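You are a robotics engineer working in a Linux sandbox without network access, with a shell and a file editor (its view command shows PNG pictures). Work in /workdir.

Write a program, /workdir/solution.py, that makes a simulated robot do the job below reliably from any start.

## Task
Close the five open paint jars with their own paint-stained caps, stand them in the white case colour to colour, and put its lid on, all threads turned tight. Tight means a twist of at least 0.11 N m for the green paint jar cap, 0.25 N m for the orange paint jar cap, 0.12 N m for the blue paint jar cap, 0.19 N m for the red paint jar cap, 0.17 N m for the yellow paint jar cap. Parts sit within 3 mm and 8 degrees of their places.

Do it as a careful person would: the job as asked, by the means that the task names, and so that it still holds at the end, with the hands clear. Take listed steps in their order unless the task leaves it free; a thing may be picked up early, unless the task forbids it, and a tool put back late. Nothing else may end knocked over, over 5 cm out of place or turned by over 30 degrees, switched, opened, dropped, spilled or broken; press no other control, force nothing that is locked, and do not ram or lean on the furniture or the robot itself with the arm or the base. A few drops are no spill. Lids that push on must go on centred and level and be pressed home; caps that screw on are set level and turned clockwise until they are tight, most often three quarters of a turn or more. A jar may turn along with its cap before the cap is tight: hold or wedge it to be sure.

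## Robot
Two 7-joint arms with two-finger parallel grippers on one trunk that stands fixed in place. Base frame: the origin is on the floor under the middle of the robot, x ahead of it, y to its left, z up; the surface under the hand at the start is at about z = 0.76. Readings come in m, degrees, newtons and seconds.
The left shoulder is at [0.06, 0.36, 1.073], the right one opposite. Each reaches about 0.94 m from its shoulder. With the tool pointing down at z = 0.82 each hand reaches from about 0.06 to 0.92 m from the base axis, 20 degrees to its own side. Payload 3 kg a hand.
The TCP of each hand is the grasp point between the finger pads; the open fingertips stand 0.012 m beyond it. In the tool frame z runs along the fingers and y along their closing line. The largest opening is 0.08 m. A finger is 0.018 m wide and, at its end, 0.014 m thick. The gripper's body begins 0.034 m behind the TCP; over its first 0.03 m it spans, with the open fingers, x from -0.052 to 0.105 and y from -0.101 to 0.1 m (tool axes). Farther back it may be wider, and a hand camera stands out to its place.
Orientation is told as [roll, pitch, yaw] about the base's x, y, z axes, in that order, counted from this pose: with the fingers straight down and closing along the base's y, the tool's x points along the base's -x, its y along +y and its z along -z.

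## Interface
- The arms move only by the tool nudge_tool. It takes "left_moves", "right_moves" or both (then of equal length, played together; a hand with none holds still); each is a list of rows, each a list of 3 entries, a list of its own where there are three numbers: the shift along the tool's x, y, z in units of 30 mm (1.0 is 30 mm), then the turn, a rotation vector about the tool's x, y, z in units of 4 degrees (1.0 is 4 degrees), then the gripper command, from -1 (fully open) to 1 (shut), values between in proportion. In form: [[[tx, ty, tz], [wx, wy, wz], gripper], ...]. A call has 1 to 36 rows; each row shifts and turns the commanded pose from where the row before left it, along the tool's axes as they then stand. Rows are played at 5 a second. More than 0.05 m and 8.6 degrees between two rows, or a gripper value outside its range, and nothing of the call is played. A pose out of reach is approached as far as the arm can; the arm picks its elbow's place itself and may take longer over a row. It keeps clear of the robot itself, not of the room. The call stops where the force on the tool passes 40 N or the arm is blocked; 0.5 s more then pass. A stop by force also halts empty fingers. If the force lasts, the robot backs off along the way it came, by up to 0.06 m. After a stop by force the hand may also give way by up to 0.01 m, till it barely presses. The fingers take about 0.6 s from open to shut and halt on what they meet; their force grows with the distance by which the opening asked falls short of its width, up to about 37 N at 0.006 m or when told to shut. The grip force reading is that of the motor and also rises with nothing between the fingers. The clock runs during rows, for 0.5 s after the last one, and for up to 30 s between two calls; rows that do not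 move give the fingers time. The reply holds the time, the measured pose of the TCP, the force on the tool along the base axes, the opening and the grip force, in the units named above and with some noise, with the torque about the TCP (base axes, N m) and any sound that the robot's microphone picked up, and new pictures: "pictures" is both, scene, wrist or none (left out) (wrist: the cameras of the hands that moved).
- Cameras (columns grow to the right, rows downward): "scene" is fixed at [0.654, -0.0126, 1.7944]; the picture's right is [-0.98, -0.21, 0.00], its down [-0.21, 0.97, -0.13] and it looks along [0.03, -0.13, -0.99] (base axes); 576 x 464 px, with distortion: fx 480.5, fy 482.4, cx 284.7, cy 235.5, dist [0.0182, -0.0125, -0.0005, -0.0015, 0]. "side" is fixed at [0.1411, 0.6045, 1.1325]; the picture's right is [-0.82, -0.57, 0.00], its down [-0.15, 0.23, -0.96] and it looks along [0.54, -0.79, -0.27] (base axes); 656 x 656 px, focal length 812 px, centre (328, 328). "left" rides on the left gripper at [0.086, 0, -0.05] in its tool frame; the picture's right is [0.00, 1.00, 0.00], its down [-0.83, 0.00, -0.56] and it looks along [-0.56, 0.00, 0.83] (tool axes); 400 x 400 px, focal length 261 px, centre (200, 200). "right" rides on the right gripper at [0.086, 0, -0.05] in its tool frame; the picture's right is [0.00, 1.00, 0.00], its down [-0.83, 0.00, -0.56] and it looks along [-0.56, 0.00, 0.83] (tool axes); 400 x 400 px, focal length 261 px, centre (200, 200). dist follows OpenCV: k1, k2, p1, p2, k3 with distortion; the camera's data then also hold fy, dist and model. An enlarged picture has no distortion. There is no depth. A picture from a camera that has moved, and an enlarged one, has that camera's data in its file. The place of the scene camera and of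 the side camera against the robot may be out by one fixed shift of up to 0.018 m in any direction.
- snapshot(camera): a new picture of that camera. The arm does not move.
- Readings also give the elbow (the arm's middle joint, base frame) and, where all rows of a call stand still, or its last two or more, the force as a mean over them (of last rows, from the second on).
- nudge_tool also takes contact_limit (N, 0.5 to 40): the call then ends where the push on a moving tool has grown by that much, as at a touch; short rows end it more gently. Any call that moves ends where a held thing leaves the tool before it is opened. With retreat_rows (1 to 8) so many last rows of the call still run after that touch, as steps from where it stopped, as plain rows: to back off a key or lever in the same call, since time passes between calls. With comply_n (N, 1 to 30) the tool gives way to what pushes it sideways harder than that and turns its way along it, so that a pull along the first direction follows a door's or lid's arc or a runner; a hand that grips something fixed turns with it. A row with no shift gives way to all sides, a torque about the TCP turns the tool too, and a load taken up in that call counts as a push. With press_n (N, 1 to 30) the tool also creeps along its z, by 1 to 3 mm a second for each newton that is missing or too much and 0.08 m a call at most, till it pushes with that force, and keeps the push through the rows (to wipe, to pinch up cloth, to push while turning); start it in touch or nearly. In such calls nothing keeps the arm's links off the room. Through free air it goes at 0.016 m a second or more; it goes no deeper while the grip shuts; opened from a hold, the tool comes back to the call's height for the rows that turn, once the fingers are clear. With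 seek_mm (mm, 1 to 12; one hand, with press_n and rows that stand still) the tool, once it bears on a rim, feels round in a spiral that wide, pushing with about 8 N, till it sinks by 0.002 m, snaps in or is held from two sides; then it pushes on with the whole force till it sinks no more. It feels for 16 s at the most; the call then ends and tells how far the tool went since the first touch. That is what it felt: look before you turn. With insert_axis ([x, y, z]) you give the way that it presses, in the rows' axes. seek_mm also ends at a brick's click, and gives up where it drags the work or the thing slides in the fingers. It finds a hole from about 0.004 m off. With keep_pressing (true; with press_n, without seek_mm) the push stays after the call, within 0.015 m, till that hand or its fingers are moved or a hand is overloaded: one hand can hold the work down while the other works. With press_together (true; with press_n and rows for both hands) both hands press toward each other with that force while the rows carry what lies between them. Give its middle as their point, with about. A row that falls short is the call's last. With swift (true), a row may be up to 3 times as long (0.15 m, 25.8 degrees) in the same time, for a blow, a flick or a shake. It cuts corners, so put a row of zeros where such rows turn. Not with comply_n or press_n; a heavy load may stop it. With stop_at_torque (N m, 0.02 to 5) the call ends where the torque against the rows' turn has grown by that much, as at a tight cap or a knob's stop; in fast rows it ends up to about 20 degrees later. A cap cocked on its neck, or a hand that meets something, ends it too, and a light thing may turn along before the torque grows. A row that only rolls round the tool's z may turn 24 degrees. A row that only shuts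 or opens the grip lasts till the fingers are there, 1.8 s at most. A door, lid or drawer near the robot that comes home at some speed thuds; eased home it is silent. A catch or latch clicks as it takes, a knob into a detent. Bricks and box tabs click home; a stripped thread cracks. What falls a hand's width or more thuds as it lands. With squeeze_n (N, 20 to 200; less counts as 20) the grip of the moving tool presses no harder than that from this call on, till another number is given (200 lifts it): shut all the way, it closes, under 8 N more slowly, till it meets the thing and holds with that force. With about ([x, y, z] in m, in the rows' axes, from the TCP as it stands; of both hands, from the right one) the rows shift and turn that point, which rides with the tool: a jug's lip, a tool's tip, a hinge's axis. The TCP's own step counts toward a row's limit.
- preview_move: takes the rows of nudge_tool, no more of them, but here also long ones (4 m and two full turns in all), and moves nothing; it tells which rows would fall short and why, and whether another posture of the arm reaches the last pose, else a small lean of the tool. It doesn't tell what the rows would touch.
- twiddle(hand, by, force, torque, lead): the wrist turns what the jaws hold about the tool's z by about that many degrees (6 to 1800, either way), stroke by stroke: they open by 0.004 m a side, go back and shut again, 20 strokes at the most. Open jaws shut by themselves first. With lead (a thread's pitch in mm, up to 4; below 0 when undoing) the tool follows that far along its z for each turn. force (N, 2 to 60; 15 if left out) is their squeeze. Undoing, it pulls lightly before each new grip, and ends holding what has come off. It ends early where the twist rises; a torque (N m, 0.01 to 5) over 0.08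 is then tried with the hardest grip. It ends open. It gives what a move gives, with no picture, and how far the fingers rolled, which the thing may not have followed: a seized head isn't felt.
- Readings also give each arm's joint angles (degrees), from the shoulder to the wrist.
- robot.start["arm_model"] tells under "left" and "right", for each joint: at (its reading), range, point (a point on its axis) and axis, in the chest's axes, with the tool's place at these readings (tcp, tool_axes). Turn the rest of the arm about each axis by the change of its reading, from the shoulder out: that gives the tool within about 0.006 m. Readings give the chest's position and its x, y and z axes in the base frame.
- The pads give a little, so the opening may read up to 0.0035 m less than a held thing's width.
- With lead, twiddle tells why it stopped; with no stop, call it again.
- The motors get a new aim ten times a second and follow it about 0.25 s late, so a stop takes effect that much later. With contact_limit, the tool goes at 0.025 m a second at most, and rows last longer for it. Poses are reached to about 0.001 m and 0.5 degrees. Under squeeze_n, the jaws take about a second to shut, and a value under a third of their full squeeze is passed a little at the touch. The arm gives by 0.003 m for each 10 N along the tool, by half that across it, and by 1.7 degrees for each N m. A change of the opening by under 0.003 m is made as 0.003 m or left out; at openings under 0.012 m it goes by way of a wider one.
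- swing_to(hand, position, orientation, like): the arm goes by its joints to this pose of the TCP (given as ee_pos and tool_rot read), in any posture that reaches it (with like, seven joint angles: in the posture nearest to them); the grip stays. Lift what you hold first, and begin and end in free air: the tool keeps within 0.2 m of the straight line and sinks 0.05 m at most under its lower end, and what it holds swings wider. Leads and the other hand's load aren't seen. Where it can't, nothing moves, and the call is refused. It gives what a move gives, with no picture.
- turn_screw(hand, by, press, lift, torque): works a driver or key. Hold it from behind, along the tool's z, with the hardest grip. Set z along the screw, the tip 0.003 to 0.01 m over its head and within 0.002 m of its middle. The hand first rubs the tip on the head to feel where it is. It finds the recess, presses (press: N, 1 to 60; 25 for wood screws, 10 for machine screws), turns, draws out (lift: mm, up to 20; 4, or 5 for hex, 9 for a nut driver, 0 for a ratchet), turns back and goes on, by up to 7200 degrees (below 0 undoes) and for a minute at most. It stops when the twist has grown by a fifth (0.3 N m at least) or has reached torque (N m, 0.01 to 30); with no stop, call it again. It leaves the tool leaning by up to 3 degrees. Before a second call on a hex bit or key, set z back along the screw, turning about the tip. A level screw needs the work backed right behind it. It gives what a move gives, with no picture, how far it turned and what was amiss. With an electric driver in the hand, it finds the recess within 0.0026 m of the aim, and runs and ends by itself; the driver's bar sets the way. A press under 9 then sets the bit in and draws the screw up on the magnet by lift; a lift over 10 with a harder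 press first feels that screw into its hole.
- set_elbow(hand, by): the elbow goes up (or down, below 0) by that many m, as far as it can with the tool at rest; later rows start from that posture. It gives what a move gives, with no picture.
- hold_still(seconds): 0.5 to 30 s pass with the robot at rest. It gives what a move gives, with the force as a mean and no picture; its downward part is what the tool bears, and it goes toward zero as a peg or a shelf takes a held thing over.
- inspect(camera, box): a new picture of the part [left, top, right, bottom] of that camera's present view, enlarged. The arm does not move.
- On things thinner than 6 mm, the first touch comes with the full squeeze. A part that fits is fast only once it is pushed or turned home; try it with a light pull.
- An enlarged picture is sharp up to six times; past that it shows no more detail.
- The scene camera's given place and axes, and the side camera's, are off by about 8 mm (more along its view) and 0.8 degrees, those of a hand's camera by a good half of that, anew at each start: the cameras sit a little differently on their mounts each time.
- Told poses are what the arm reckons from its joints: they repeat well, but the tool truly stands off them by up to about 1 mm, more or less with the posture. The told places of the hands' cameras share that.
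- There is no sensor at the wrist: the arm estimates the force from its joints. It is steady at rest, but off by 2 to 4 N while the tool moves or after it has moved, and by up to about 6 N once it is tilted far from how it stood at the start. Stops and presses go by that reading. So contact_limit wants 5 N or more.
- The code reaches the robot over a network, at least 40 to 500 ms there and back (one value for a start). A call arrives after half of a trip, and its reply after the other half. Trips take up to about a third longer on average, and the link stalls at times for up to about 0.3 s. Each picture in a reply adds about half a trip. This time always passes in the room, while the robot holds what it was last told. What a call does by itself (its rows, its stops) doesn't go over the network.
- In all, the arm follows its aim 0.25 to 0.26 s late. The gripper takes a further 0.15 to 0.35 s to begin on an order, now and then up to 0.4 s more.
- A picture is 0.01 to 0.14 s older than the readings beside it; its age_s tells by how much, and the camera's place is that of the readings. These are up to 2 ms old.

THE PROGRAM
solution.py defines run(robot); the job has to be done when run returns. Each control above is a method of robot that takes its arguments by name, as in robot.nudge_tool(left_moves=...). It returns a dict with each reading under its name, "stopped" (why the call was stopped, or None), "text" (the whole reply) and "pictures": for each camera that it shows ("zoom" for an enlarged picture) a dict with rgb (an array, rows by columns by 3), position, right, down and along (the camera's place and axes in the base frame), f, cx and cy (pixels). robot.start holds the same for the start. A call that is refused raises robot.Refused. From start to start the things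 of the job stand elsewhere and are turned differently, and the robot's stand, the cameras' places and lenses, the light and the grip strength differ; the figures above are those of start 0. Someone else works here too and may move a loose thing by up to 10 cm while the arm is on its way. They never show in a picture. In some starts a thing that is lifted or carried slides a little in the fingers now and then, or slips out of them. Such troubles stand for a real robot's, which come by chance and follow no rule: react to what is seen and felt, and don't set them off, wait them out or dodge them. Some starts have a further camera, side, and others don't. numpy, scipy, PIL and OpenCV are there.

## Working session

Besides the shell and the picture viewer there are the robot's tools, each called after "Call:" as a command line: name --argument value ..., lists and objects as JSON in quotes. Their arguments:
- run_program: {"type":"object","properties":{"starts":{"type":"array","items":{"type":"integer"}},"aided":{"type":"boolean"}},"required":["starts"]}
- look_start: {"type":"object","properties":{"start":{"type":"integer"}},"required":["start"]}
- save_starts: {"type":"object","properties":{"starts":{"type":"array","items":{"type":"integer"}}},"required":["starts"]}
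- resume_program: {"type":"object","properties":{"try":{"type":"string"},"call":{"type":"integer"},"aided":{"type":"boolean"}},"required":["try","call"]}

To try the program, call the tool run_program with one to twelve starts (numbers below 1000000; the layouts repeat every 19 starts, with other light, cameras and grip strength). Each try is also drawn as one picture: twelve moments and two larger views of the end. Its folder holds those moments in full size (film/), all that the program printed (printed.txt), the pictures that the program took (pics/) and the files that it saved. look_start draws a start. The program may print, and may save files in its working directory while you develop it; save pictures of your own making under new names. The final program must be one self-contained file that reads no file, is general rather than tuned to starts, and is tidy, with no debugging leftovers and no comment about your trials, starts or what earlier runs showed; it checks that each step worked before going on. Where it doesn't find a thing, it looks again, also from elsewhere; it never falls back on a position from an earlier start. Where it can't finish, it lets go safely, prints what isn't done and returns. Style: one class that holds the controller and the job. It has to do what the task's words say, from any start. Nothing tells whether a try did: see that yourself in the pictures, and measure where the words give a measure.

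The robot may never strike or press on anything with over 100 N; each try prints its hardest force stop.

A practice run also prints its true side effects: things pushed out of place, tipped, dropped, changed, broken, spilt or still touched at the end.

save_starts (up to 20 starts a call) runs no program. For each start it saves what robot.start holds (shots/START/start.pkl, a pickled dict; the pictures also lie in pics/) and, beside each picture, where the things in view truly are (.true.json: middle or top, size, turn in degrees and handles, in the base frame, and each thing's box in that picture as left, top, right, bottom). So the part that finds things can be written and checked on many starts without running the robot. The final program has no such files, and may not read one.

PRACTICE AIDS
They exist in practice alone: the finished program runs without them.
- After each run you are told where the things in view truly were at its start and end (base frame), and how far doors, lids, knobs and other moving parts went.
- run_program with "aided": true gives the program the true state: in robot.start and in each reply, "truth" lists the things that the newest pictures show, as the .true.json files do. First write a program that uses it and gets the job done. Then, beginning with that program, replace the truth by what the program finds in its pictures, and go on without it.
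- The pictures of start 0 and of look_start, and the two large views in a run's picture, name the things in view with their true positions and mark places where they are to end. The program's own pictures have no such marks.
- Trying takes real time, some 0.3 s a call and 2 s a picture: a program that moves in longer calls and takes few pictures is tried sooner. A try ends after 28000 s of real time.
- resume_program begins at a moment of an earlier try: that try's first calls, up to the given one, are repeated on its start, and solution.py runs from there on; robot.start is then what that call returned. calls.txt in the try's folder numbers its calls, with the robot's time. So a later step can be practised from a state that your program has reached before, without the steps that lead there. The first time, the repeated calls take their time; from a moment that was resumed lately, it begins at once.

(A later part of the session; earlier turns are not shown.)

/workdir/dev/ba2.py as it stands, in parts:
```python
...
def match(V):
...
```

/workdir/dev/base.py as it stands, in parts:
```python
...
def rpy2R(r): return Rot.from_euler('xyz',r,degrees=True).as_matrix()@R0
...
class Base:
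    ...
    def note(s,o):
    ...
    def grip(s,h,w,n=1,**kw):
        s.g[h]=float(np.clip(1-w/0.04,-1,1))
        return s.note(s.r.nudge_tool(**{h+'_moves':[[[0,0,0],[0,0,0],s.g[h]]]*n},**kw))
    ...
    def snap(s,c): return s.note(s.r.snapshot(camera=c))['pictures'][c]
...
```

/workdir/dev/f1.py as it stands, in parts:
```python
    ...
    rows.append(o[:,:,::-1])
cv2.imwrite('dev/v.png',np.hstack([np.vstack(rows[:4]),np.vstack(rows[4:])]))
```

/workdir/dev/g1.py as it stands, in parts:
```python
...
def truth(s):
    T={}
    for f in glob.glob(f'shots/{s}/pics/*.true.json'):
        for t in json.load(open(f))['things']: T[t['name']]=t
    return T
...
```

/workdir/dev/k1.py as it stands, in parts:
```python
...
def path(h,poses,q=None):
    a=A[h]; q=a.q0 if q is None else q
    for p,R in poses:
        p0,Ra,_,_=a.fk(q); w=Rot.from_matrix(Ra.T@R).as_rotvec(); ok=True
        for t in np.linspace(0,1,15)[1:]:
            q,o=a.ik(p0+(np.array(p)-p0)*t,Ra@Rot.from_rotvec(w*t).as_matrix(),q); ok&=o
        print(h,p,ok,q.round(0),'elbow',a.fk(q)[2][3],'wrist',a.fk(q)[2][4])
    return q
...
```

```bash
cd /workdir; python - <<'E'
import re,glob,collections,numpy as np
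D=collections.defaultdict(list)
for s in range(10):
    for l in open(f'runs/012_start{s}/printed.txt'):
        m=re.match(r'\s+(\w+) (\w+) paint jar( cap)? t (\S+) \[(.*?)\] tilt (\d+) w (\S+)',l)
        if m: D[m[1]].append((s,m[2],float(m[4]),np.array(m[5].split(),float),int(m[6]),float(m[7])))
for k,v in D.items():
    P=np.array([a[3] for a in v]); T=np.array([a[4] for a in v]); med=np.median(P,0)
    print(k,len(v),med,np.median(T))
    for a in v:
        if abs(a[3]-med)[:2].max()>3.2 or abs(a[3]-med)[2]>5 or abs(a[4]-np.median(T))>3: print('    ',a)
E
grep -h twiddle runs/012_start*/printed.txt | awk '{print $3,$4}' | sort -n | tr '\n' ';'; echo; grep -h "^view" runs/012_start{0,1,9}/printed.txt; grep -hE "^(yellow|red|green|blue|orange) " runs/012_start*/printed.txt | cut -d' ' -f1-4 | tr '\n' ';'; grep -h "down \[" runs/012_start*/printed.txt | grep True
```

```text
up_gripped 48 [-0.65  0.   12.4 ] 180.0
up_station 48 [-0.7  -0.1  12.05] 90.0
     (3, 'blue', 646.9, array([ 1.8, -0.4, 11.9]), 94, 0.0311)
     (7, 'orange', 193.9, array([ 289.7, -439.3,  -99.3]), 180, 0.0282)
left_cap 46 [0.1 0.2 8.5] 1.0
down_gripped 46 [-0.1  0.1  7.5] 0.0
down_overjar 46 [-0.35  0.4   7.3 ] 0.0
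jar_gripped 46 [-1.35 -0.1  17.9 ] 0.0
jar_station 46 [-1.55  0.   17.8 ] 0.0
jar_home 46 [-0.25  0.   17.9 ] 0.0
     (0, 'blue', 712.7, array([ 3.9, -0.6, 17.8]), 0, 0.0315)
     (4, 'blue', 766.0, array([ 3.4,  1. , 17.5]), 0, 0.0312)
jar_well 45 [-0.3 -0.1 20.6] 0.0
1.0 2;2.0 2;2.0 2;2.0 2;2.0 2;11.0 2;12.0 2;15.0 2;18.0 2;22.0 2;30.0 2;37.0 2;39.0 2;61.0 4;64.0 3;69.0 2;70.0 3;82.0 3;82.0 3;82.0 3;82.0 3;82.0 4;83.0 2;83.0 3;83.0 3;83.0 3;83.0 3;83.0 4;85.0 3;85.0 4;86.0 3;86.0 3;86.0 4;87.0 3;88.0 3;89.0 3;92.0 3;98.0 4;98.0 4;102.0 3;106.0 3;141.0 5;145.0 5;146.0 5;164.0 4;184.0 5;185.0 4;500.0 5;500.0 7;
view 1 130 20 [ 0.881 -0.317  0.936]
view 2 180 20 [ 0.881 -0.317  0.936]
view 4 -35 0 [ 0.831 -0.283  0.925]
view 0 0 10 [ 0.751 -0.265  0.933]
view 1 90 5 [ 0.781 -0.31   0.93 ]
view 2 180 10 [ 0.812 -0.265  0.933]
view 4 -70 5 [ 0.766 -0.222  0.93 ]
view 1 130 20 [ 0.882 -0.365  0.936]
view 2 180 20 [ 0.882 -0.365  0.936]
view 4 -35 0 [ 0.833 -0.331  0.925]
yellow 0.012 140 20;red 0.004 180 5;orange 0.0114 130 40;green 0.0075 180 40;blue 0.0119 150 25;yellow 0.012 140 20;green 0.0065 70 10;red 0.0088 80 35;orange 0.012 170 20;blue 0.012 150 20;yellow 0.012 150 20;orange 0.0076 130 40;green 0.0101 70 30;red 0.0097 80 35;blue 0.012 140 20;yellow 0.012 150 20;orange 0.0117 120 35;green 0.0088 70 25;red 0.0097 80 35;blue 0.012 140 20;blue 0.012 200 20;yellow 0.012 140 20;red 0.004 180 5;orange 0.0114 130 40;green 0.0075 180 40;blue 0.0119 150 25;yellow 0.012 150 20;green 0.0066 70 5;red 0.0089 80 30;orange 0.012 170 20;blue 0.0119 140 25;yellow 0.012 140 20;orange 0.0114 130 40;green 0.0045 180 35;red 0.0088 80 35;blue 0.012 140 20;yellow 0.012 140 20;orange 0.0114 130 40;yellow 0.012 150 20;orange 0.0114 130 40;green 0.0101 70 30;red 0.0097 80 35;blue 0.012 140 20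;yellow 0.012 150 20;red 0.0044 180 5;orange 0.0092 130 40;green 0.0107 170 25;blue 0.0118 150 30;
```

```bash
cd /workdir; python - <<'E'
import re,collections
D=collections.defaultdict(list)
for s in range(10):
    col=None
    for l in open(f'runs/012_start{s}/printed.txt'):
        w=l.split()
        if w and w[0] in('yellow','red','green','blue','orange'): col=w[0]; cur=[s]; D[col].append(cur)
        elif w and w[0]=='screwed': cur.append('z'+re.findall(r'0\.\d+',l)[2]); cur.append('T'+l.split(',')[-1].strip()[:-1])
        elif w and w[0]=='twiddle': cur.append('tw'+w[2])
        elif w and w[0]=='rel': cur.append('rel'+w[1])
for k in D:
    print(k)
    for c in D[k]: print('  ',*c)
E
cat > dev/show.py <<'E'
import pickle,sys,cv2,numpy as np
def load(run):
    D=pickle.load(open(f'runs/{run}/data.pkl','rb'))
    for d in D: d['cam']['rgb']=cv2.imdecode(d['cam']['rgb'],1)
    return D
def sheet(items,cols=6,size=300,out='dev/v.png'):
    ims=[]
    for im,label in items:
        k=size/max(im.shape[:2]); im=cv2.resize(im[:,:,::-1],None,fx=k,fy=k,interpolation=cv2.INTER_AREA); c=np.zeros((size,size,3),np.uint8); c[:im.shape[0],:im.shape[1]]=im[:size,:size]
        for i,t in enumerate(str(label).split('\n')): cv2.putText(c,t,(3,14+15*i),0,0.45,(0,0,0),3); cv2.putText(c,t,(3,14+15*i),0,0.45,(0,255,255),1)
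        ims.append(c)
    while len(ims)%cols: ims.append(ims[0]*0)
    cv2.imwrite(out,np.vstack([np.hstack(ims[i:i+cols]) for i in range(0,len(ims),cols)]))
E
python - <<'E'
import sys; sys.path.insert(0,'/workdir/dev')
from show import *
it=[]
D=load('012_start0')
for d in D:
    if d['col']=='lid' and d['tag'].startswith('lid') : print(d['tag'],d['t'],d['p'],d['T']['paint case lid']['centre'],'paint case lid' in d['seen']); it.append((d['cam']['rgb'],d['tag']))
it=it[:5]+it[-2:]
D=load('012_start7')
for d in D[-3:]: it.append((d['cam']['rgb'],'7 '+d['tag']))
D=load('012_start3')
it+=[(d['cam']['rgb'],'3 '+d['tag']) for d in D if d['col']=='blue'][1:9]
sheet(it)
E
```

```text
yellow
   0 z0.8043 T-0.18 rel337.0 tw11.0 rel349.0
   1 z0.8028 T0.01 rel327.0 tw82.0 rel63.0
   2 z0.8044 T0.05 rel334.0 tw82.0 rel67.0
   3 z0.8031 T0.15 rel324.0 tw146.0 rel56.0
   4 z0.8036 T0.17 rel346.0 tw141.0 rel63.0
   5 z0.8029 T0.09 rel326.0 tw30.0 rel358.0
   6 z0.8035 T0.07 rel338.0 tw82.0 rel73.0
   7 z0.8032 T-0.13 rel338.0 tw82.0 rel66.0
   8 z0.8034 T0.08 rel307.0 tw12.0 rel321.0
   9 z0.8032 T-0.16 rel346.0 tw86.0 rel79.0
red
   0 z0.803 T0.02 rel298.0 tw2.0 rel312.0
   1 z0.8026 T0.03 rel32.0 tw98.0 rel129.0
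   2 z0.8036 T0.07 rel42.0 tw83.0 rel128.0
   3 z0.8025 T0.09 rel35.0 tw184.0 rel120.0
   4 z0.8035 T0.16 rel307.0 tw85.0 rel35.0
   5 z0.8036 T0.12 rel40.0 tw39.0 rel59.0
   6 z0.8029 T0.0 rel42.0 tw15.0 rel60.0
   8 z0.8035 T0.03 rel38.0 tw98.0 rel129.0
   9 z0.8033 T-0.11 rel307.0 tw86.0 rel39.0
orange
   0 z0.8034 T-0.06 rel5.0 tw64.0 rel77.0
   1 z0.8036 T-0.09 rel321.0 tw70.0 rel50.0
   2 z0.8033 T0.05 rel348.0 tw82.0 rel81.0
   3 z0.8026 T0.08 rel19.0 tw500.0 tw164.0 rel102.0
   4 z0.8034 T0.11 rel357.0 tw85.0 rel91.0
   5 z0.8023 T0.14 rel324.0 tw61.0 rel31.0
   6 z0.8026 T0.04 rel4.0 tw83.0 rel88.0
   7
   8 z0.8031 T0.0 rel356.0 tw69.0 rel66.0
   9 z0.8038 T-0.06 rel358.0 tw87.0 rel96.0
green
   0 z0.8035 T-0.1 rel296.0 tw2.0 rel301.0
   1 z0.8042 T0.0 rel33.0 tw83.0 rel126.0
   2 z0.8034 T0.09 rel30.0 tw2.0 rel37.0
   3 z0.8035 T0.05 rel26.0 tw2.0 rel34.0
   4 z0.8038 T0.14 rel308.0 tw500.0 tw22.0 rel41.0
   5 z0.8034 T-0.02 rel34.0 tw145.0 tw185.0 rel129.0
   6 z0.8034 T0.04 rel292.0 tw1.0 rel303.0
   8 z0.8041 T0.0 rel18.0 tw18.0 rel33.0
   9 z0.18 T-0.05 rel314.0 tw37.0 rel355.0
blue
   0 z0.8032 T0.05 rel340.0 tw92.0 rel70.0
   1 z0.803 T-0.21 rel344.0 tw83.0 rel80.0
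   2 z0.8035 T0.0 rel342.0 tw83.0 rel70.0
   3
   3 z0.803 T-0.04 rel245.0 tw83.0 rel334.0
   4 z0.8032 T0.18 rel352.0 tw106.0 rel85.0
   5 z0.8032 T-0.02 rel352.0 tw102.0 rel85.0
   6 z0.8037 T-0.06 rel356.0 tw88.0 rel84.0
   8 z0.8037 T0.05 rel346.0 tw89.0 rel84.0
   9 z0.8033 T0.02 rel4.0 tw86.0 rel98.0
lid_side 818.9 [0.6754 0.1792 0.9171] [0.676, 0.177, 0.782] True
lid_over 822.7 [0.6761 0.1764 0.8997] [0.676, 0.177, 0.782] True
lid_near 824.6 [0.676  0.177  0.8303] [0.622, 0.152, 0.782] True
lid_gripped 831.4 [0.6768 0.1778 0.8161] [0.623, 0.154, 0.782] True
lid_carried 835.8 [ 0.5701 -0.0844  0.8642] [0.623, 0.154, 0.782] True
lid_side 869.5 [0.6233 0.1562 0.916 ] [0.623, 0.154, 0.782] True
lid_over 873.4 [0.6223 0.1537 0.8997] [0.623, 0.154, 0.782] True
lid_near 875.3 [0.6236 0.1538 0.8309] [0.623, 0.154, 0.782] True
lid_gripped 880.3 [0.6227 0.1541 0.7969] [0.623, 0.155, 0.782] True
lid_carried 885.0 [ 0.5726 -0.084   0.8657] [0.573, -0.084, 0.85] True
lid_on 897.4 [ 0.571  -0.0846  0.8941] [0.573, -0.085, 0.788] True
lid_on_side 901.4 [ 0.5696 -0.0857  0.9184] [0.573, -0.085, 0.788] True
```

View /workdir/dev/v.png

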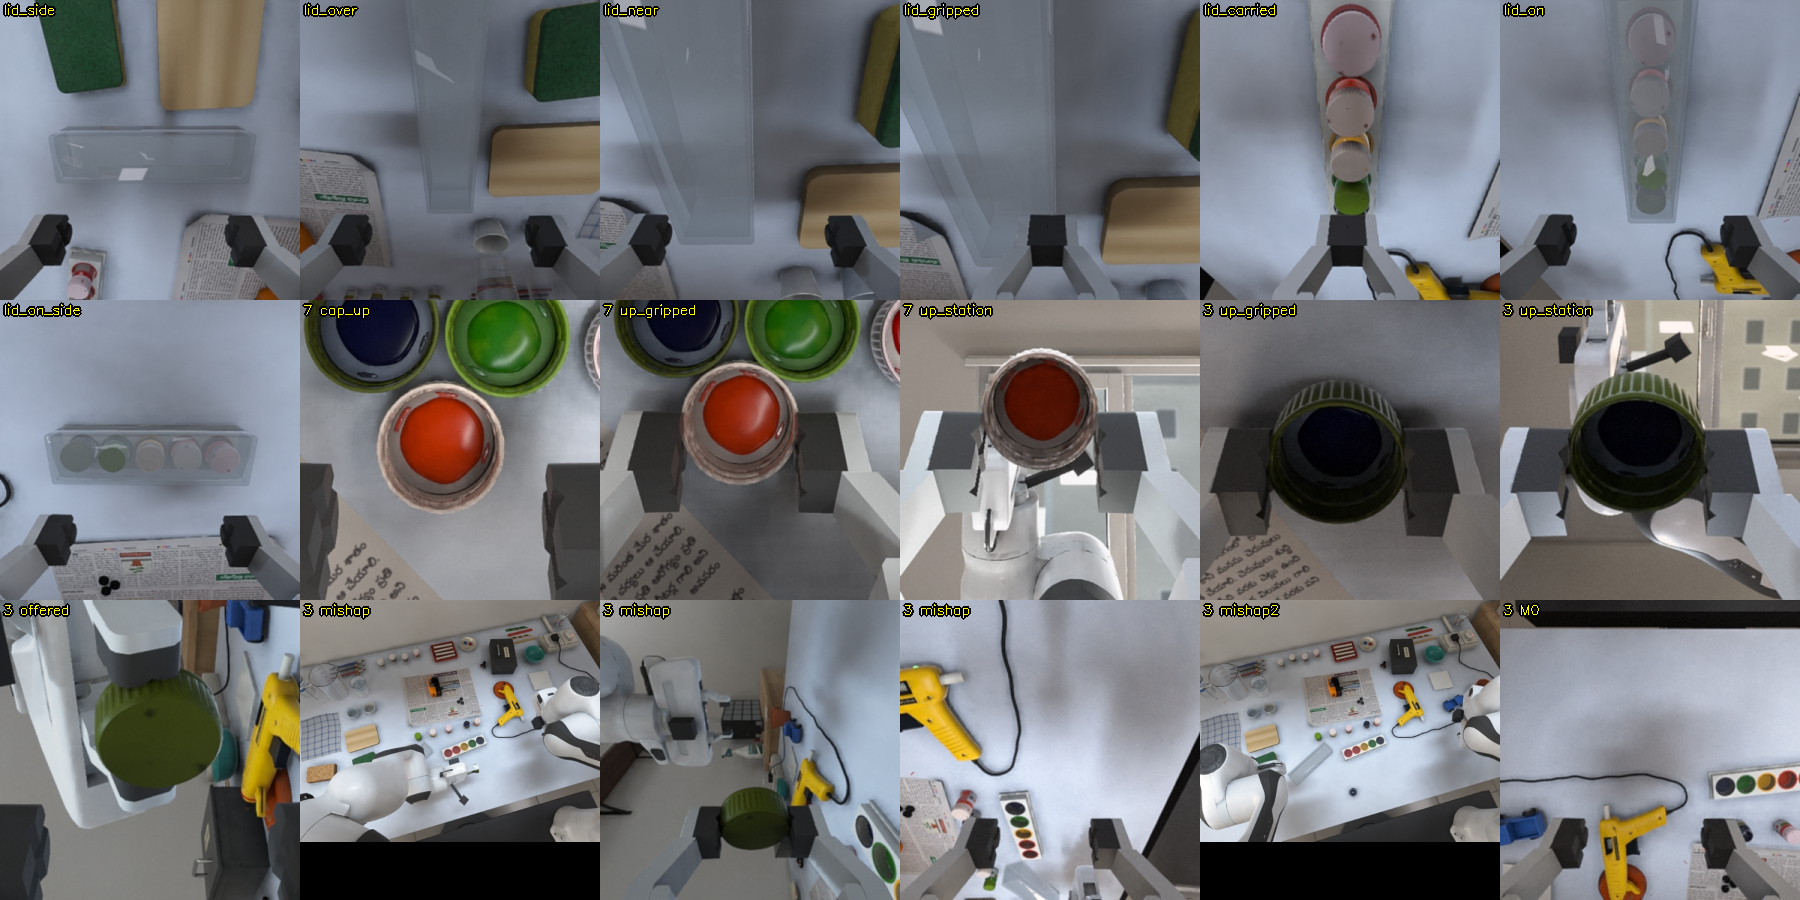

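```bash
cd /workdir; grep -n -i twiddle runs/012_start0/calls.txt | cut -c1-330; sed -n 60,95p runs/012_start0/calls.txt | cut -c1-120; python - <<'E'
import sys; sys.path.insert(0,'/workdir/dev')
import pickle
for col in ('yellow','red','orange','green','blue'):
  print(col)
  for s in (0,1,2,3,4,5,6,8,9):
    D=pickle.load(open(f'runs/012_start{s}/data.pkl','rb')); o=[]
    for d in D:
        if d['col']==col and d['tag'] in('down_overjar','jar_gripped','tight','jar_home'):
            J=d['T'][col+' paint jar']; C=d['T'][col+' paint jar cap']; o.append((J['yaw'],C['yaw']))
    r=[(a-b) for a,b in o]
    print('  ',s,'jar slip',(o[0][0]-o[1][0]+180)%360-180,'cum',[(x-r[0]-100)%360+100 for x in r[1:]],'abs',r[-1]%360)
E
```

```text
79:79 147.1 s twiddle
145:145 282.9 s twiddle
211:211 419.2 s twiddle
277:277 556.6 s twiddle
343:343 696.6 s twiddle
60 98.9 s nudge_tool
61 99.2 s inspect
62 99.7 s inspect
63 100.8 s nudge_tool
64 103.0 s nudge_tool
65 108.4 s nudge_tool
66 109.4 s nudge_tool
67 111.4 s nudge_tool
68 116.2 s nudge_tool
69 117.4 s nudge_tool
70 117.7 s inspect
71 120.9 s nudge_tool
72 121.2 s inspect
73 122.7 s nudge_tool
74 127.8 s swing_to
75 129.4 s nudge_tool
76 129.7 s inspect
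77 132.5 s nudge_tool
78 134.4 s nudge_tool
79 147.1 s twiddle
80 147.4 s inspect
81 149.4 s nudge_tool
82 150.8 s nudge_tool
83 152.2 s nudge_tool
84 153.9 s nudge_tool
85 158.6 s swing_to
86 161.4 s nudge_tool
87 161.7 s inspect
88 164.2 s nudge_tool
89 165.7 s nudge_tool
90 167.1 s nudge_tool
91 168.4 s nudge_tool
92 173.6 s nudge_tool
93 173.9 s inspect
94 175.2 s nudge_tool
95 176.8 s nudge_tool
yellow
   0 jar slip 9.0 cum [266.0, 278.0, 278.0] abs 349.0
   1 jar slip 11.0 cum [264.0, 360.0, 360.0] abs 63.0
   2 jar slip 8.0 cum [267.0, 360.0, 360.0] abs 67.0
   3 jar slip 8.0 cum [268.0, 360.0, 360.0] abs 56.0
   4 jar slip 4.0 cum [272.0, 349.0, 348.0] abs 62.0
   5 jar slip 6.0 cum [271.0, 303.0, 304.0] abs 359.0
   6 jar slip 12.0 cum [264.0, 359.0, 359.0] abs 73.0
   8 jar slip 9.0 cum [267.0, 281.0, 281.0] abs 321.0
   9 jar slip 9.0 cum [267.0, 360.0, 360.0] abs 79.0
red
   0 jar slip 13.0 cum [263.0, 277.0, 277.0] abs 312.0
   1 jar slip 13.0 cum [263.0, 360.0, 360.0] abs 129.0
   2 jar slip 6.0 cum [270.0, 356.0, 357.0] abs 129.0
   3 jar slip 4.0 cum [271.0, 356.0, 355.0] abs 119.0
   4 jar slip 5.0 cum [271.0, 359.0, 359.0] abs 35.0
   5 jar slip 7.0 cum [270.0, 289.0, 289.0] abs 59.0
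   6 jar slip 13.0 cum [263.0, 281.0, 281.0] abs 60.0
   8 jar slip 10.0 cum [266.0, 357.0, 357.0] abs 129.0
   9 jar slip 9.0 cum [267.0, 359.0, 359.0] abs 39.0
orange
   0 jar slip 2.0 cum [272.0, 344.0, 344.0] abs 77.0
   1 jar slip 14.0 cum [262.0, 351.0, 351.0] abs 50.0
   2 jar slip 13.0 cum [264.0, 357.0, 358.0] abs 82.0
   3 jar slip 7.0 cum [269.0, 352.0, 352.0] abs 102.0
   4 jar slip 12.0 cum [263.0, 357.0, 358.0] abs 92.0
   5 jar slip 5.0 cum [271.0, 338.0, 338.0] abs 31.0
   6 jar slip 11.0 cum [264.0, 348.0, 348.0] abs 88.0
   8 jar slip 9.0 cum [267.0, 337.0, 337.0] abs 66.0
   9 jar slip 15.0 cum [261.0, 359.0, 359.0] abs 96.0
green
   0 jar slip 6.0 cum [270.0, 275.0, 275.0] abs 301.0
   1 jar slip 8.0 cum [267.0, 360.0, 360.0] abs 126.0
   2 jar slip 8.0 cum [267.0, 274.0, 274.0] abs 37.0
   3 jar slip 6.0 cum [270.0, 278.0, 278.0] abs 34.0
   4 jar slip 9.0 cum [267.0, 360.0, 360.0] abs 41.0
   5 jar slip 11.0 cum [265.0, 360.0, 360.0] abs 129.0
   6 jar slip 12.0 cum [264.0, 275.0, 276.0] abs 304.0
   8 jar slip 21.0 cum [254.0, 269.0, 269.0] abs 33.0
   9 jar slip 5.0 cum [271.0, 312.0, 311.0] abs 354.0
blue
   0 jar slip 7.0 cum [269.0, 359.0, 360.0] abs 71.0
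   1 jar slip 14.0 cum [263.0, 359.0, 359.0] abs 80.0
   2 jar slip 5.0 cum [270.0, 358.0, 359.0] abs 71.0
   3 jar slip 7.0 cum [269.0, 358.0, 358.0] abs 334.0
   4 jar slip 10.0 cum [266.0, 359.0, 359.0] abs 85.0
   5 jar slip 10.0 cum [266.0, 359.0, 359.0] abs 85.0
   6 jar slip 6.0 cum [270.0, 358.0, 358.0] abs 84.0
   8 jar slip 17.0 cum [260.0, 358.0, 359.0] abs 85.0
   9 jar slip 8.0 cum [266.0, 360.0, 360.0] abs 98.0
```

```bash
cd /workdir; cut -c1-150 runs/009_start1/printed.txt | head -28; tail -22 runs/008_start1/printed.txt | cut -c1-170
cat > dev/e9.py <<'E'
import pickle
def run(robot):
    b=Base(robot); b.g['right']=1.; b.g['left']=1.; log=open('log.txt','w')
    def rel():
        b.truth={}; b.snap('left'); J=b.truth.get('yellow paint jar'); C=b.truth.get('yellow paint jar cap')
        return J and C and ((J['yaw']-C['yaw'])%360, J['yaw'], C['yaw'])
    def rd(tag,pic=True):
        snd=[l for l in b.last['text'].split('\n') if 'sound' in l or 'crack' in l]; st=b.last['stopped']
        O=[b.note(robot.hold_still(seconds=0.5)) for i in range(5)]
        TR=np.array([o['right_wrist_torque'][2] for o in O]); TL=np.array([o['left_wrist_torque'][2] for o in O])
        print(tag,'yawR %.2f'%np.mean([o['right_tool_rot'][2] for o in O]),'yawL %.2f'%np.mean([np.degrees(np.arctan2(*rpy2R(o['left_tool_rot'])[[1,0],1])) for o in O]),'TR %.2f+-%.2f TL %.2f+-%.2f'%(TR.mean(),TR.std(),TL.mean(),TL.std()),'F',O[-1]['right_wrist_force'],pic and rel(),st,snd,file=log,flush=True)
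    def roll(a,n,lead=True,**kw): b.note(robot.nudge_tool(right_moves=[[[0,0,lead*2.7/360*a/n/30],[0,0,a/n/4],b.g['right']]]*n,**kw))
    rd('start'); b.grip('right',0.04); rd('open'); roll(-80,5,False); roll(5,1,False); rd('wound'); b.grip('right',0,squeeze_n=20); rd('gripped')
    for i in range(6): roll(10,2); rd('t10',i%2)
    for i in range(12): roll(5,2); rd('t5')
    b.grip('right',0.04); rd('open'); roll(-80,5,False); roll(5,1,False); rd('wound'); b.grip('right',0,squeeze_n=200); rd('gripped hard')
    for i in range(8): roll(5,2,False); rd('t5')
    b.grip('right',0.04); rd('open')
E
cat dev/base.py dev/e9.py > solution.py
```

```text
40 yaw 41.9 R -0.07 1.5 L 0.27 (318.0, -99.0, 168.0) None []
10 yaw 32.1 R 0.01 0.8 L 0.21 (328.0, -99.0, 158.0) None []
8 yaw 23.9 R 0.31 1.3 L 0.15 (336.0, -99.0, 150.0) None []
3 yaw 20.9 R 0.13 1.1 L 0.12 (339.0, -99.0, 147.0) None []
3 yaw 17.8 R -0.21 2.3 L 0.35 False None []
3 yaw 15.1 R 0.0 0.2 L 0.29 (337.0, -99.0, 149.0) None []
3 yaw 12.2 R -0.1 1.6 L 0.21 False None []
3 yaw 9.1 R 0.03 0.8 L 0.41 (343.0, -99.0, 143.0) None []
3 yaw 6.0 R 0.11 0.5 L 0.11 False None []
3 yaw 3.3 R 0.06 1.3 L 0.07 (348.0, -100.0, 137.0) None []
3 yaw 0.4 R -0.03 2.7 L -0.01 False None []
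3 yaw -2.6 R 0.13 0.1 L -0.04 (352.0, -102.0, 131.0) None []
3 yaw -5.5 R 0.31 1.9 L -0.24 False None []
3 yaw -8.5 R 0.35 0.0 L -0.25 (358.0, -102.0, 125.0) None []
3 yaw -11.5 R 0.34 1.8 L -0.33 False None []
3 yaw -14.3 R 0.34 2.9 L -0.59 (1.0, -104.0, 120.0) None []
3 yaw -17.9 R 0.75 2.5 L -0.69 False None []
3 yaw -20.6 R 0.67 2.5 L -0.71 (2.0, -108.0, 115.0) None []
3 yaw -23.5 R 0.69 1.6 L -0.8 False None []
3 yaw -27.1 R 0.41 0.3 L -0.6 (2.0, -113.0, 110.0) None []
3 yaw -30.2 R 0.36 0.6 L -0.4 False None []
3 yaw -32.8 R 0.57 1.3 L -0.54 (2.0, -119.0, 104.0) None []
3 yaw -35.8 R 0.49 2.0 L -0.48 False None []
3 yaw -38.2 R 0.94 2.1 L -0.73 (3.0, -123.0, 99.0) None []
3 yaw -41.3 R 0.86 1.6 L -0.82 False None []
-3 yaw -39.4 R 0.41 0.9 L -0.38 (1.0, -123.0, 101.0) None []
rest yaw 82.1 R [0.4, -0.1, 1.7] [0.08, -0.5, -0.05] L [-2.2, 0.2, -1.9] [0.12, 0.23, 0.27] None
rest yaw 82.1 R [0.1, 0.0, 1.6] [0.09, -0.48, -0.03] L [-2.0, 0.3, -1.8] [0.13, 0.23, 0.26] None
rest yaw 82.0 R [0.2, 0.0, 1.8] [0.09, -0.46, -0.03] L [-2.1, 0.3, -1.9] [0.11, 0.22, 0.27] None
rest yaw 82.0 R [0.2, 0.1, 1.6] [0.07, -0.5, -0.04] L [-2.1, 0.2, -1.9] [0.12, 0.21, 0.26] None
lim 0.15 yaw 10.6 R [-2.1, -1.1, 0.5] [0.22, -0.26, 0.03] L [1.0, 0.5, -1.5] [-0.1, 0.16, 0.14] stopped in row 36 (right hand): the torque grew by the amoun
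   again yaw 10.6 R [-2.0, -1.1, 0.5] [0.22, -0.27, 0.01] L [0.8, 0.4, -1.6] [-0.12, 0.17, 0.16] None
    z 0.905 jar ([0.381, 0.001, 0.887], -100.0, 0) cap ([0.897, 0.91], 136.0) rel 349.0
lim 0.15 yaw 9.3 R [-4.2, -0.7, 1.3] [0.21, -0.42, -0.38] L [0.7, -0.2, -1.5] [0.03, 0.2, 0.51] stopped in row 2 (right hand): the torque grew by the amount
   again yaw 9.3 R [-4.1, -0.7, 1.2] [0.18, -0.4, -0.37] L [0.6, -0.1, -1.5] [0.04, 0.2, 0.5] None
    z 0.9049 jar ([0.381, 0.001, 0.887], -100.0, 0) cap ([0.897, 0.909], 135.0) rel 350.0
lim 0.15 yaw 7.8 R [-2.7, -2.2, 1.5] [0.35, -0.18, -0.04] L [0.7, -0.7, -2.2] [-0.14, 0.18, 0.15] stopped in row 3 (right hand): the torque grew by the amount
   again yaw 7.8 R [-2.7, -2.3, 1.5] [0.35, -0.21, -0.04] L [0.6, -0.8, -2.2] [-0.14, 0.19, 0.16] None
    z 0.905 jar ([0.381, 0.001, 0.887], -100.0, 0) cap ([0.897, 0.909], 134.0) rel 351.0
lim 0.15 yaw 3.8 R [-2.0, -1.2, 1.9] [0.35, -0.24, -0.38] L [1.5, -1.5, -1.2] [-0.2, 0.04, 0.18] stopped in row 4 (right hand): the torque grew by the amount
   again yaw 3.8 R [-2.1, -1.2, 1.9] [0.37, -0.23, -0.39] L [1.5, -1.5, -1.3] [-0.2, 0.04, 0.18] None
    z 0.9049 jar ([0.38, 0.001, 0.887], -100.0, 0) cap ([0.897, 0.909], 130.0) rel 355.0
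lim 0.15 yaw 2.6 R [-2.8, 0.8, 0.6] [0.17, -0.18, -0.1] L [1.3, -1.4, -0.7] [-0.11, 0.13, -0.08] stopped in row 3 (right hand): the torque grew by the amount
   again yaw 2.6 R [-3.0, 0.9, 0.4] [0.14, -0.2, -0.1] L [1.2, -1.5, -0.7] [-0.12, 0.12, -0.09] None
    z 0.9049 jar ([0.38, 0.001, 0.887], -101.0, 0) cap ([0.897, 0.909], 128.0) rel 356.0
lim 0.15 yaw 1.6 R [-3.6, 0.2, -0.8] [0.25, -0.44, -0.2] L [0.3, -1.2, -1.2] [-0.08, 0.24, 0.27] stopped in row 2 (right hand): the torque grew by the amount
   again yaw 1.6 R [-3.5, 0.0, -0.8] [0.27, -0.4, -0.22] L [0.1, -1.4, -1.1] [-0.08, 0.23, 0.28] None
    z 0.9049 jar ([0.38, 0.001, 0.887], -101.0, 0) cap ([0.897, 0.909], 127.0) rel 357.0
```

Call:
resume_program --try "012_start0" --call 78 --aided true

```text
start 0: the program ran to its end; ended at 415 s after 236 calls; force stops 0; side effects: jar yellow is still touched; picture: runs/013_start0/film.png
truly, at the start (base frame, m): paint case middle [0.572, -0.085, 0.769], turned -98.0 degrees; red paint jar middle [0.665, -0.086, 0.779], turned -90.0 degrees; orange paint jar middle [0.665, -0.222, 0.779], turned -90.0 degrees; yellow paint jar middle [0.665, -0.018, 0.779], turned -90.0 degrees; green paint jar middle [0.665, 0.05, 0.779], turned -90.0 degrees; blue paint jar middle [0.665, -0.154, 0.779], turned -90.0 degrees; paint case lid middle [0.676, 0.177, 0.782], turned -179.0 degrees; red paint jar cap middle [0.858, -0.352, 0.766], turned -90.0 degrees; orange paint jar cap middle [0.884, -0.302, 0.766], turned -90.0 degrees; yellow paint jar cap middle [0.858, -0.285, 0.766], turned -90.0 degrees; green paint jar cap middle [0.888, -0.333, 0.766], turned -90.0 degrees; blue paint jar cap middle [0.915, -0.314, 0.766], turned -90.0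 degrees; sponge middle [0.61, 0.29, 0.776]; wooden plaque middle [0.73, 0.295, 0.766], turned -86.0 degrees; glue gun trigger middle [0.701, -0.382, 0.78], slid to -0.0 (shut 0.0, open 0.014); glue gun middle [0.717, -0.366, 0.782], turned 7.0 degrees
truly, at the end (base frame, m): paint case middle [0.572, -0.085, 0.769], turned -98.0 degrees; red paint jar middle [0.665, -0.086, 0.779], turned -90.0 degrees; orange paint jar middle [0.665, -0.222, 0.779], turned -90.0 degrees; yellow paint jar middle [0.446, -0.031, 0.886], turned -104.0 degrees; green paint jar middle [0.665, 0.05, 0.779], turned -90.0 degrees; blue paint jar middle [0.665, -0.154, 0.779], turned -90.0 degrees; paint case lid middle [0.676, 0.177, 0.782], turned -179.0 degrees; red paint jar cap middle [0.858, -0.352, 0.766], turned -90.0 degrees; orange paint jar cap middle [0.884, -0.302, 0.766], turned -90.0 degrees; yellow paint jar cap middle [0.446, -0.031, 0.903], turned -175.0 degrees; green paint jar cap middle [0.888, -0.333, 0.766], turned -90.0 degrees; blue paint jar cap middle [0.915, -0.314, 0.766], turned -90.0 degrees; sponge middle [0.61, 0.29, 0.776]; toy wheel middle [0.784, -0.188, 0.763], turned -90.0 degrees; toy wheel middle [0.796, -0.172, 0.763], turned -65.0 degrees; toy wheel middle [0.807, -0.189, 0.763], turned -40.0 degrees
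truly, parts that move: glue gun trigger slides from 0 (shut) to 14 (open) mm: -0 at the start, -0 to -0 on the way, -0 at the end; glue gun stand turns from 0 (shut) to 80 (open) degrees: 0 at the start, 0 to 0 on the way, 0 at the end; steel box lid turns from 0 (shut) to 105 (open) degrees: -0 at the start, -0 to -0 on the way, -0 at the end
```

```bash
cd /workdir; cut -c1-170 runs/013_start0/log.txt
```

```text
start yawR 70.10 yawL -0.00 TR -0.05+-0.02 TL 0.38+-0.01 F [0.9, -0.9, -0.3] (338.0, -98.0, -76.0) None []
open yawR 70.10 yawL -0.00 TR -0.05+-0.00 TL 0.40+-0.01 F [0.4, -0.8, 0.2] (338.0, -98.0, -76.0) None []
wound yawR 145.20 yawL -0.00 TR -0.14+-0.01 TL 0.39+-0.01 F [1.9, -0.4, 0.3] (337.0, -99.0, -76.0) None []
gripped yawR 145.20 yawL -0.02 TR -0.05+-0.01 TL 0.38+-0.01 F [2.4, 0.5, 0.5] (337.0, -99.0, -76.0) None []
t10 yawR 135.44 yawL -0.24 TR 0.16+-0.00 TL 0.17+-0.02 F [1.9, 3.3, -0.6] 0 None []
t10 yawR 125.30 yawL 0.02 TR 0.14+-0.00 TL 0.29+-0.01 F [2.2, 3.3, -1.3] (353.0, -99.0, -92.0) None []
t10 yawR 115.70 yawL -0.34 TR 0.21+-0.01 TL 0.15+-0.01 F [1.8, 5.7, -1.3] 0 None []
t10 yawR 105.10 yawL -0.16 TR 0.03+-0.01 TL 0.38+-0.02 F [1.2, 2.3, -1.8] (10.0, -99.0, -109.0) None []
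t10 yawR 95.00 yawL 0.00 TR -0.07+-0.00 TL 0.59+-0.01 F [1.6, 1.0, 0.3] 0 None []
t10 yawR 85.40 yawL -0.24 TR 0.26+-0.01 TL 0.36+-0.02 F [3.3, 0.5, -2.1] (29.0, -99.0, -128.0) None []
t5 yawR 80.30 yawL -0.26 TR 0.10+-0.01 TL 0.37+-0.01 F [4.0, 0.8, -0.4] (34.0, -99.0, -133.0) None []
t5 yawR 75.36 yawL -0.16 TR 0.05+-0.01 TL 0.35+-0.00 F [2.3, 1.3, -1.6] (39.0, -99.0, -138.0) None []
t5 yawR 70.10 yawL -0.08 TR 0.10+-0.01 TL 0.31+-0.02 F [0.9, 3.2, -0.8] (44.0, -99.0, -143.0) None []
t5 yawR 65.10 yawL -0.16 TR 0.07+-0.01 TL 0.31+-0.01 F [-0.9, 1.2, -1.9] (49.0, -99.0, -148.0) None []
t5 yawR 60.50 yawL -0.34 TR 0.21+-0.01 TL 0.30+-0.01 F [1.1, 1.3, -2.5] (54.0, -99.0, -153.0) None []
t5 yawR 55.60 yawL -0.50 TR 0.13+-0.00 TL 0.21+-0.00 F [1.9, 0.5, -2.4] (56.0, -100.0, -156.0) None []
t5 yawR 50.32 yawL -0.46 TR 0.21+-0.01 TL 0.29+-0.02 F [1.3, 1.4, -1.1] (57.0, -100.0, -157.0) None []
t5 yawR 45.60 yawL -0.38 TR 0.02+-0.01 TL 0.41+-0.02 F [1.6, 2.6, -2.1] (56.0, -100.0, -156.0) None []
t5 yawR 40.38 yawL -0.12 TR -0.01+-0.02 TL 0.47+-0.01 F [4.7, 2.3, -1.0] (56.0, -100.0, -156.0) None []
t5 yawR 35.50 yawL -0.48 TR 0.11+-0.01 TL 0.33+-0.01 F [6.3, 3.4, -2.5] (58.0, -100.0, -158.0) None []
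t5 yawR 30.84 yawL -0.70 TR 0.34+-0.02 TL 0.21+-0.02 F [4.6, 2.9, -3.7] (60.0, -100.0, -160.0) None []
t5 yawR 25.60 yawL -0.56 TR 0.32+-0.03 TL 0.31+-0.03 F [5.1, 2.2, -2.0] (61.0, -100.0, -161.0) None []
open yawR 25.10 yawL -0.00 TR -0.03+-0.00 TL 0.67+-0.01 F [2.3, 0.7, -1.9] (60.0, -100.0, -160.0) None []
wound yawR 100.20 yawL -0.00 TR -0.05+-0.00 TL 0.66+-0.01 F [0.6, 0.0, -1.2] (60.0, -100.0, -160.0) None []
gripped hard yawR 100.20 yawL -0.00 TR -0.00+-0.01 TL 0.59+-0.00 F [2.7, 0.1, -0.8] (60.0, -100.0, -160.0) None []
t5 yawR 95.84 yawL -0.60 TR 0.30+-0.01 TL 0.16+-0.02 F [1.7, -1.8, 0.4] (61.0, -101.0, -162.0) None []
t5 yawR 90.88 yawL -0.94 TR 0.38+-0.01 TL 0.15+-0.02 F [0.4, -1.6, -0.7] (64.0, -102.0, -166.0) None []
t5 yawR 86.28 yawL -1.08 TR 0.65+-0.02 TL -0.14+-0.02 F [1.1, -1.7, -1.2] (66.0, -103.0, -169.0) None []
t5 yawR 81.12 yawL -1.08 TR 0.64+-0.02 TL -0.11+-0.02 F [1.5, -1.1, -2.3] (66.0, -104.0, -170.0) None []
t5 yawR 76.24 yawL -0.92 TR 0.52+-0.01 TL 0.01+-0.01 F [1.9, 0.6, -0.6] (68.0, -104.0, -172.0) None []
t5 yawR 71.02 yawL -0.76 TR 0.41+-0.01 TL 0.16+-0.02 F [1.8, 0.1, 0.3] (71.0, -104.0, -175.0) None []
t5 yawR 65.90 yawL -0.82 TR 0.43+-0.01 TL 0.02+-0.01 F [1.8, 1.2, -1.0] (72.0, -104.0, -176.0) None []
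t5 yawR 61.04 yawL -0.80 TR 0.27+-0.00 TL 0.05+-0.01 F [2.0, 0.3, -1.3] (73.0, -104.0, -177.0) None []
open yawR 60.00 yawL -0.00 TR -0.09+-0.00 TL 0.48+-0.00 F [1.2, 0.1, -1.0] (71.0, -104.0, -175.0) None []
```

```bash
cd /workdir; python - <<'E'
import sys; sys.path.insert(0,'/workdir/dev')
from show import *
D=load('012_start4')
it=[(d['cam']['rgb'],d['tag']) for d in D if d['col']=='survey' and not d['tag'][1].isdigit()]
it+=[(d['cam']['rgb'],d['tag']) for d in D if d['col']=='orange']
it+=[(d['cam']['rgb'],d['tag']) for d in D if d['col']=='lid']
sheet(it,7,260)
E
```

```text
(no output)
```

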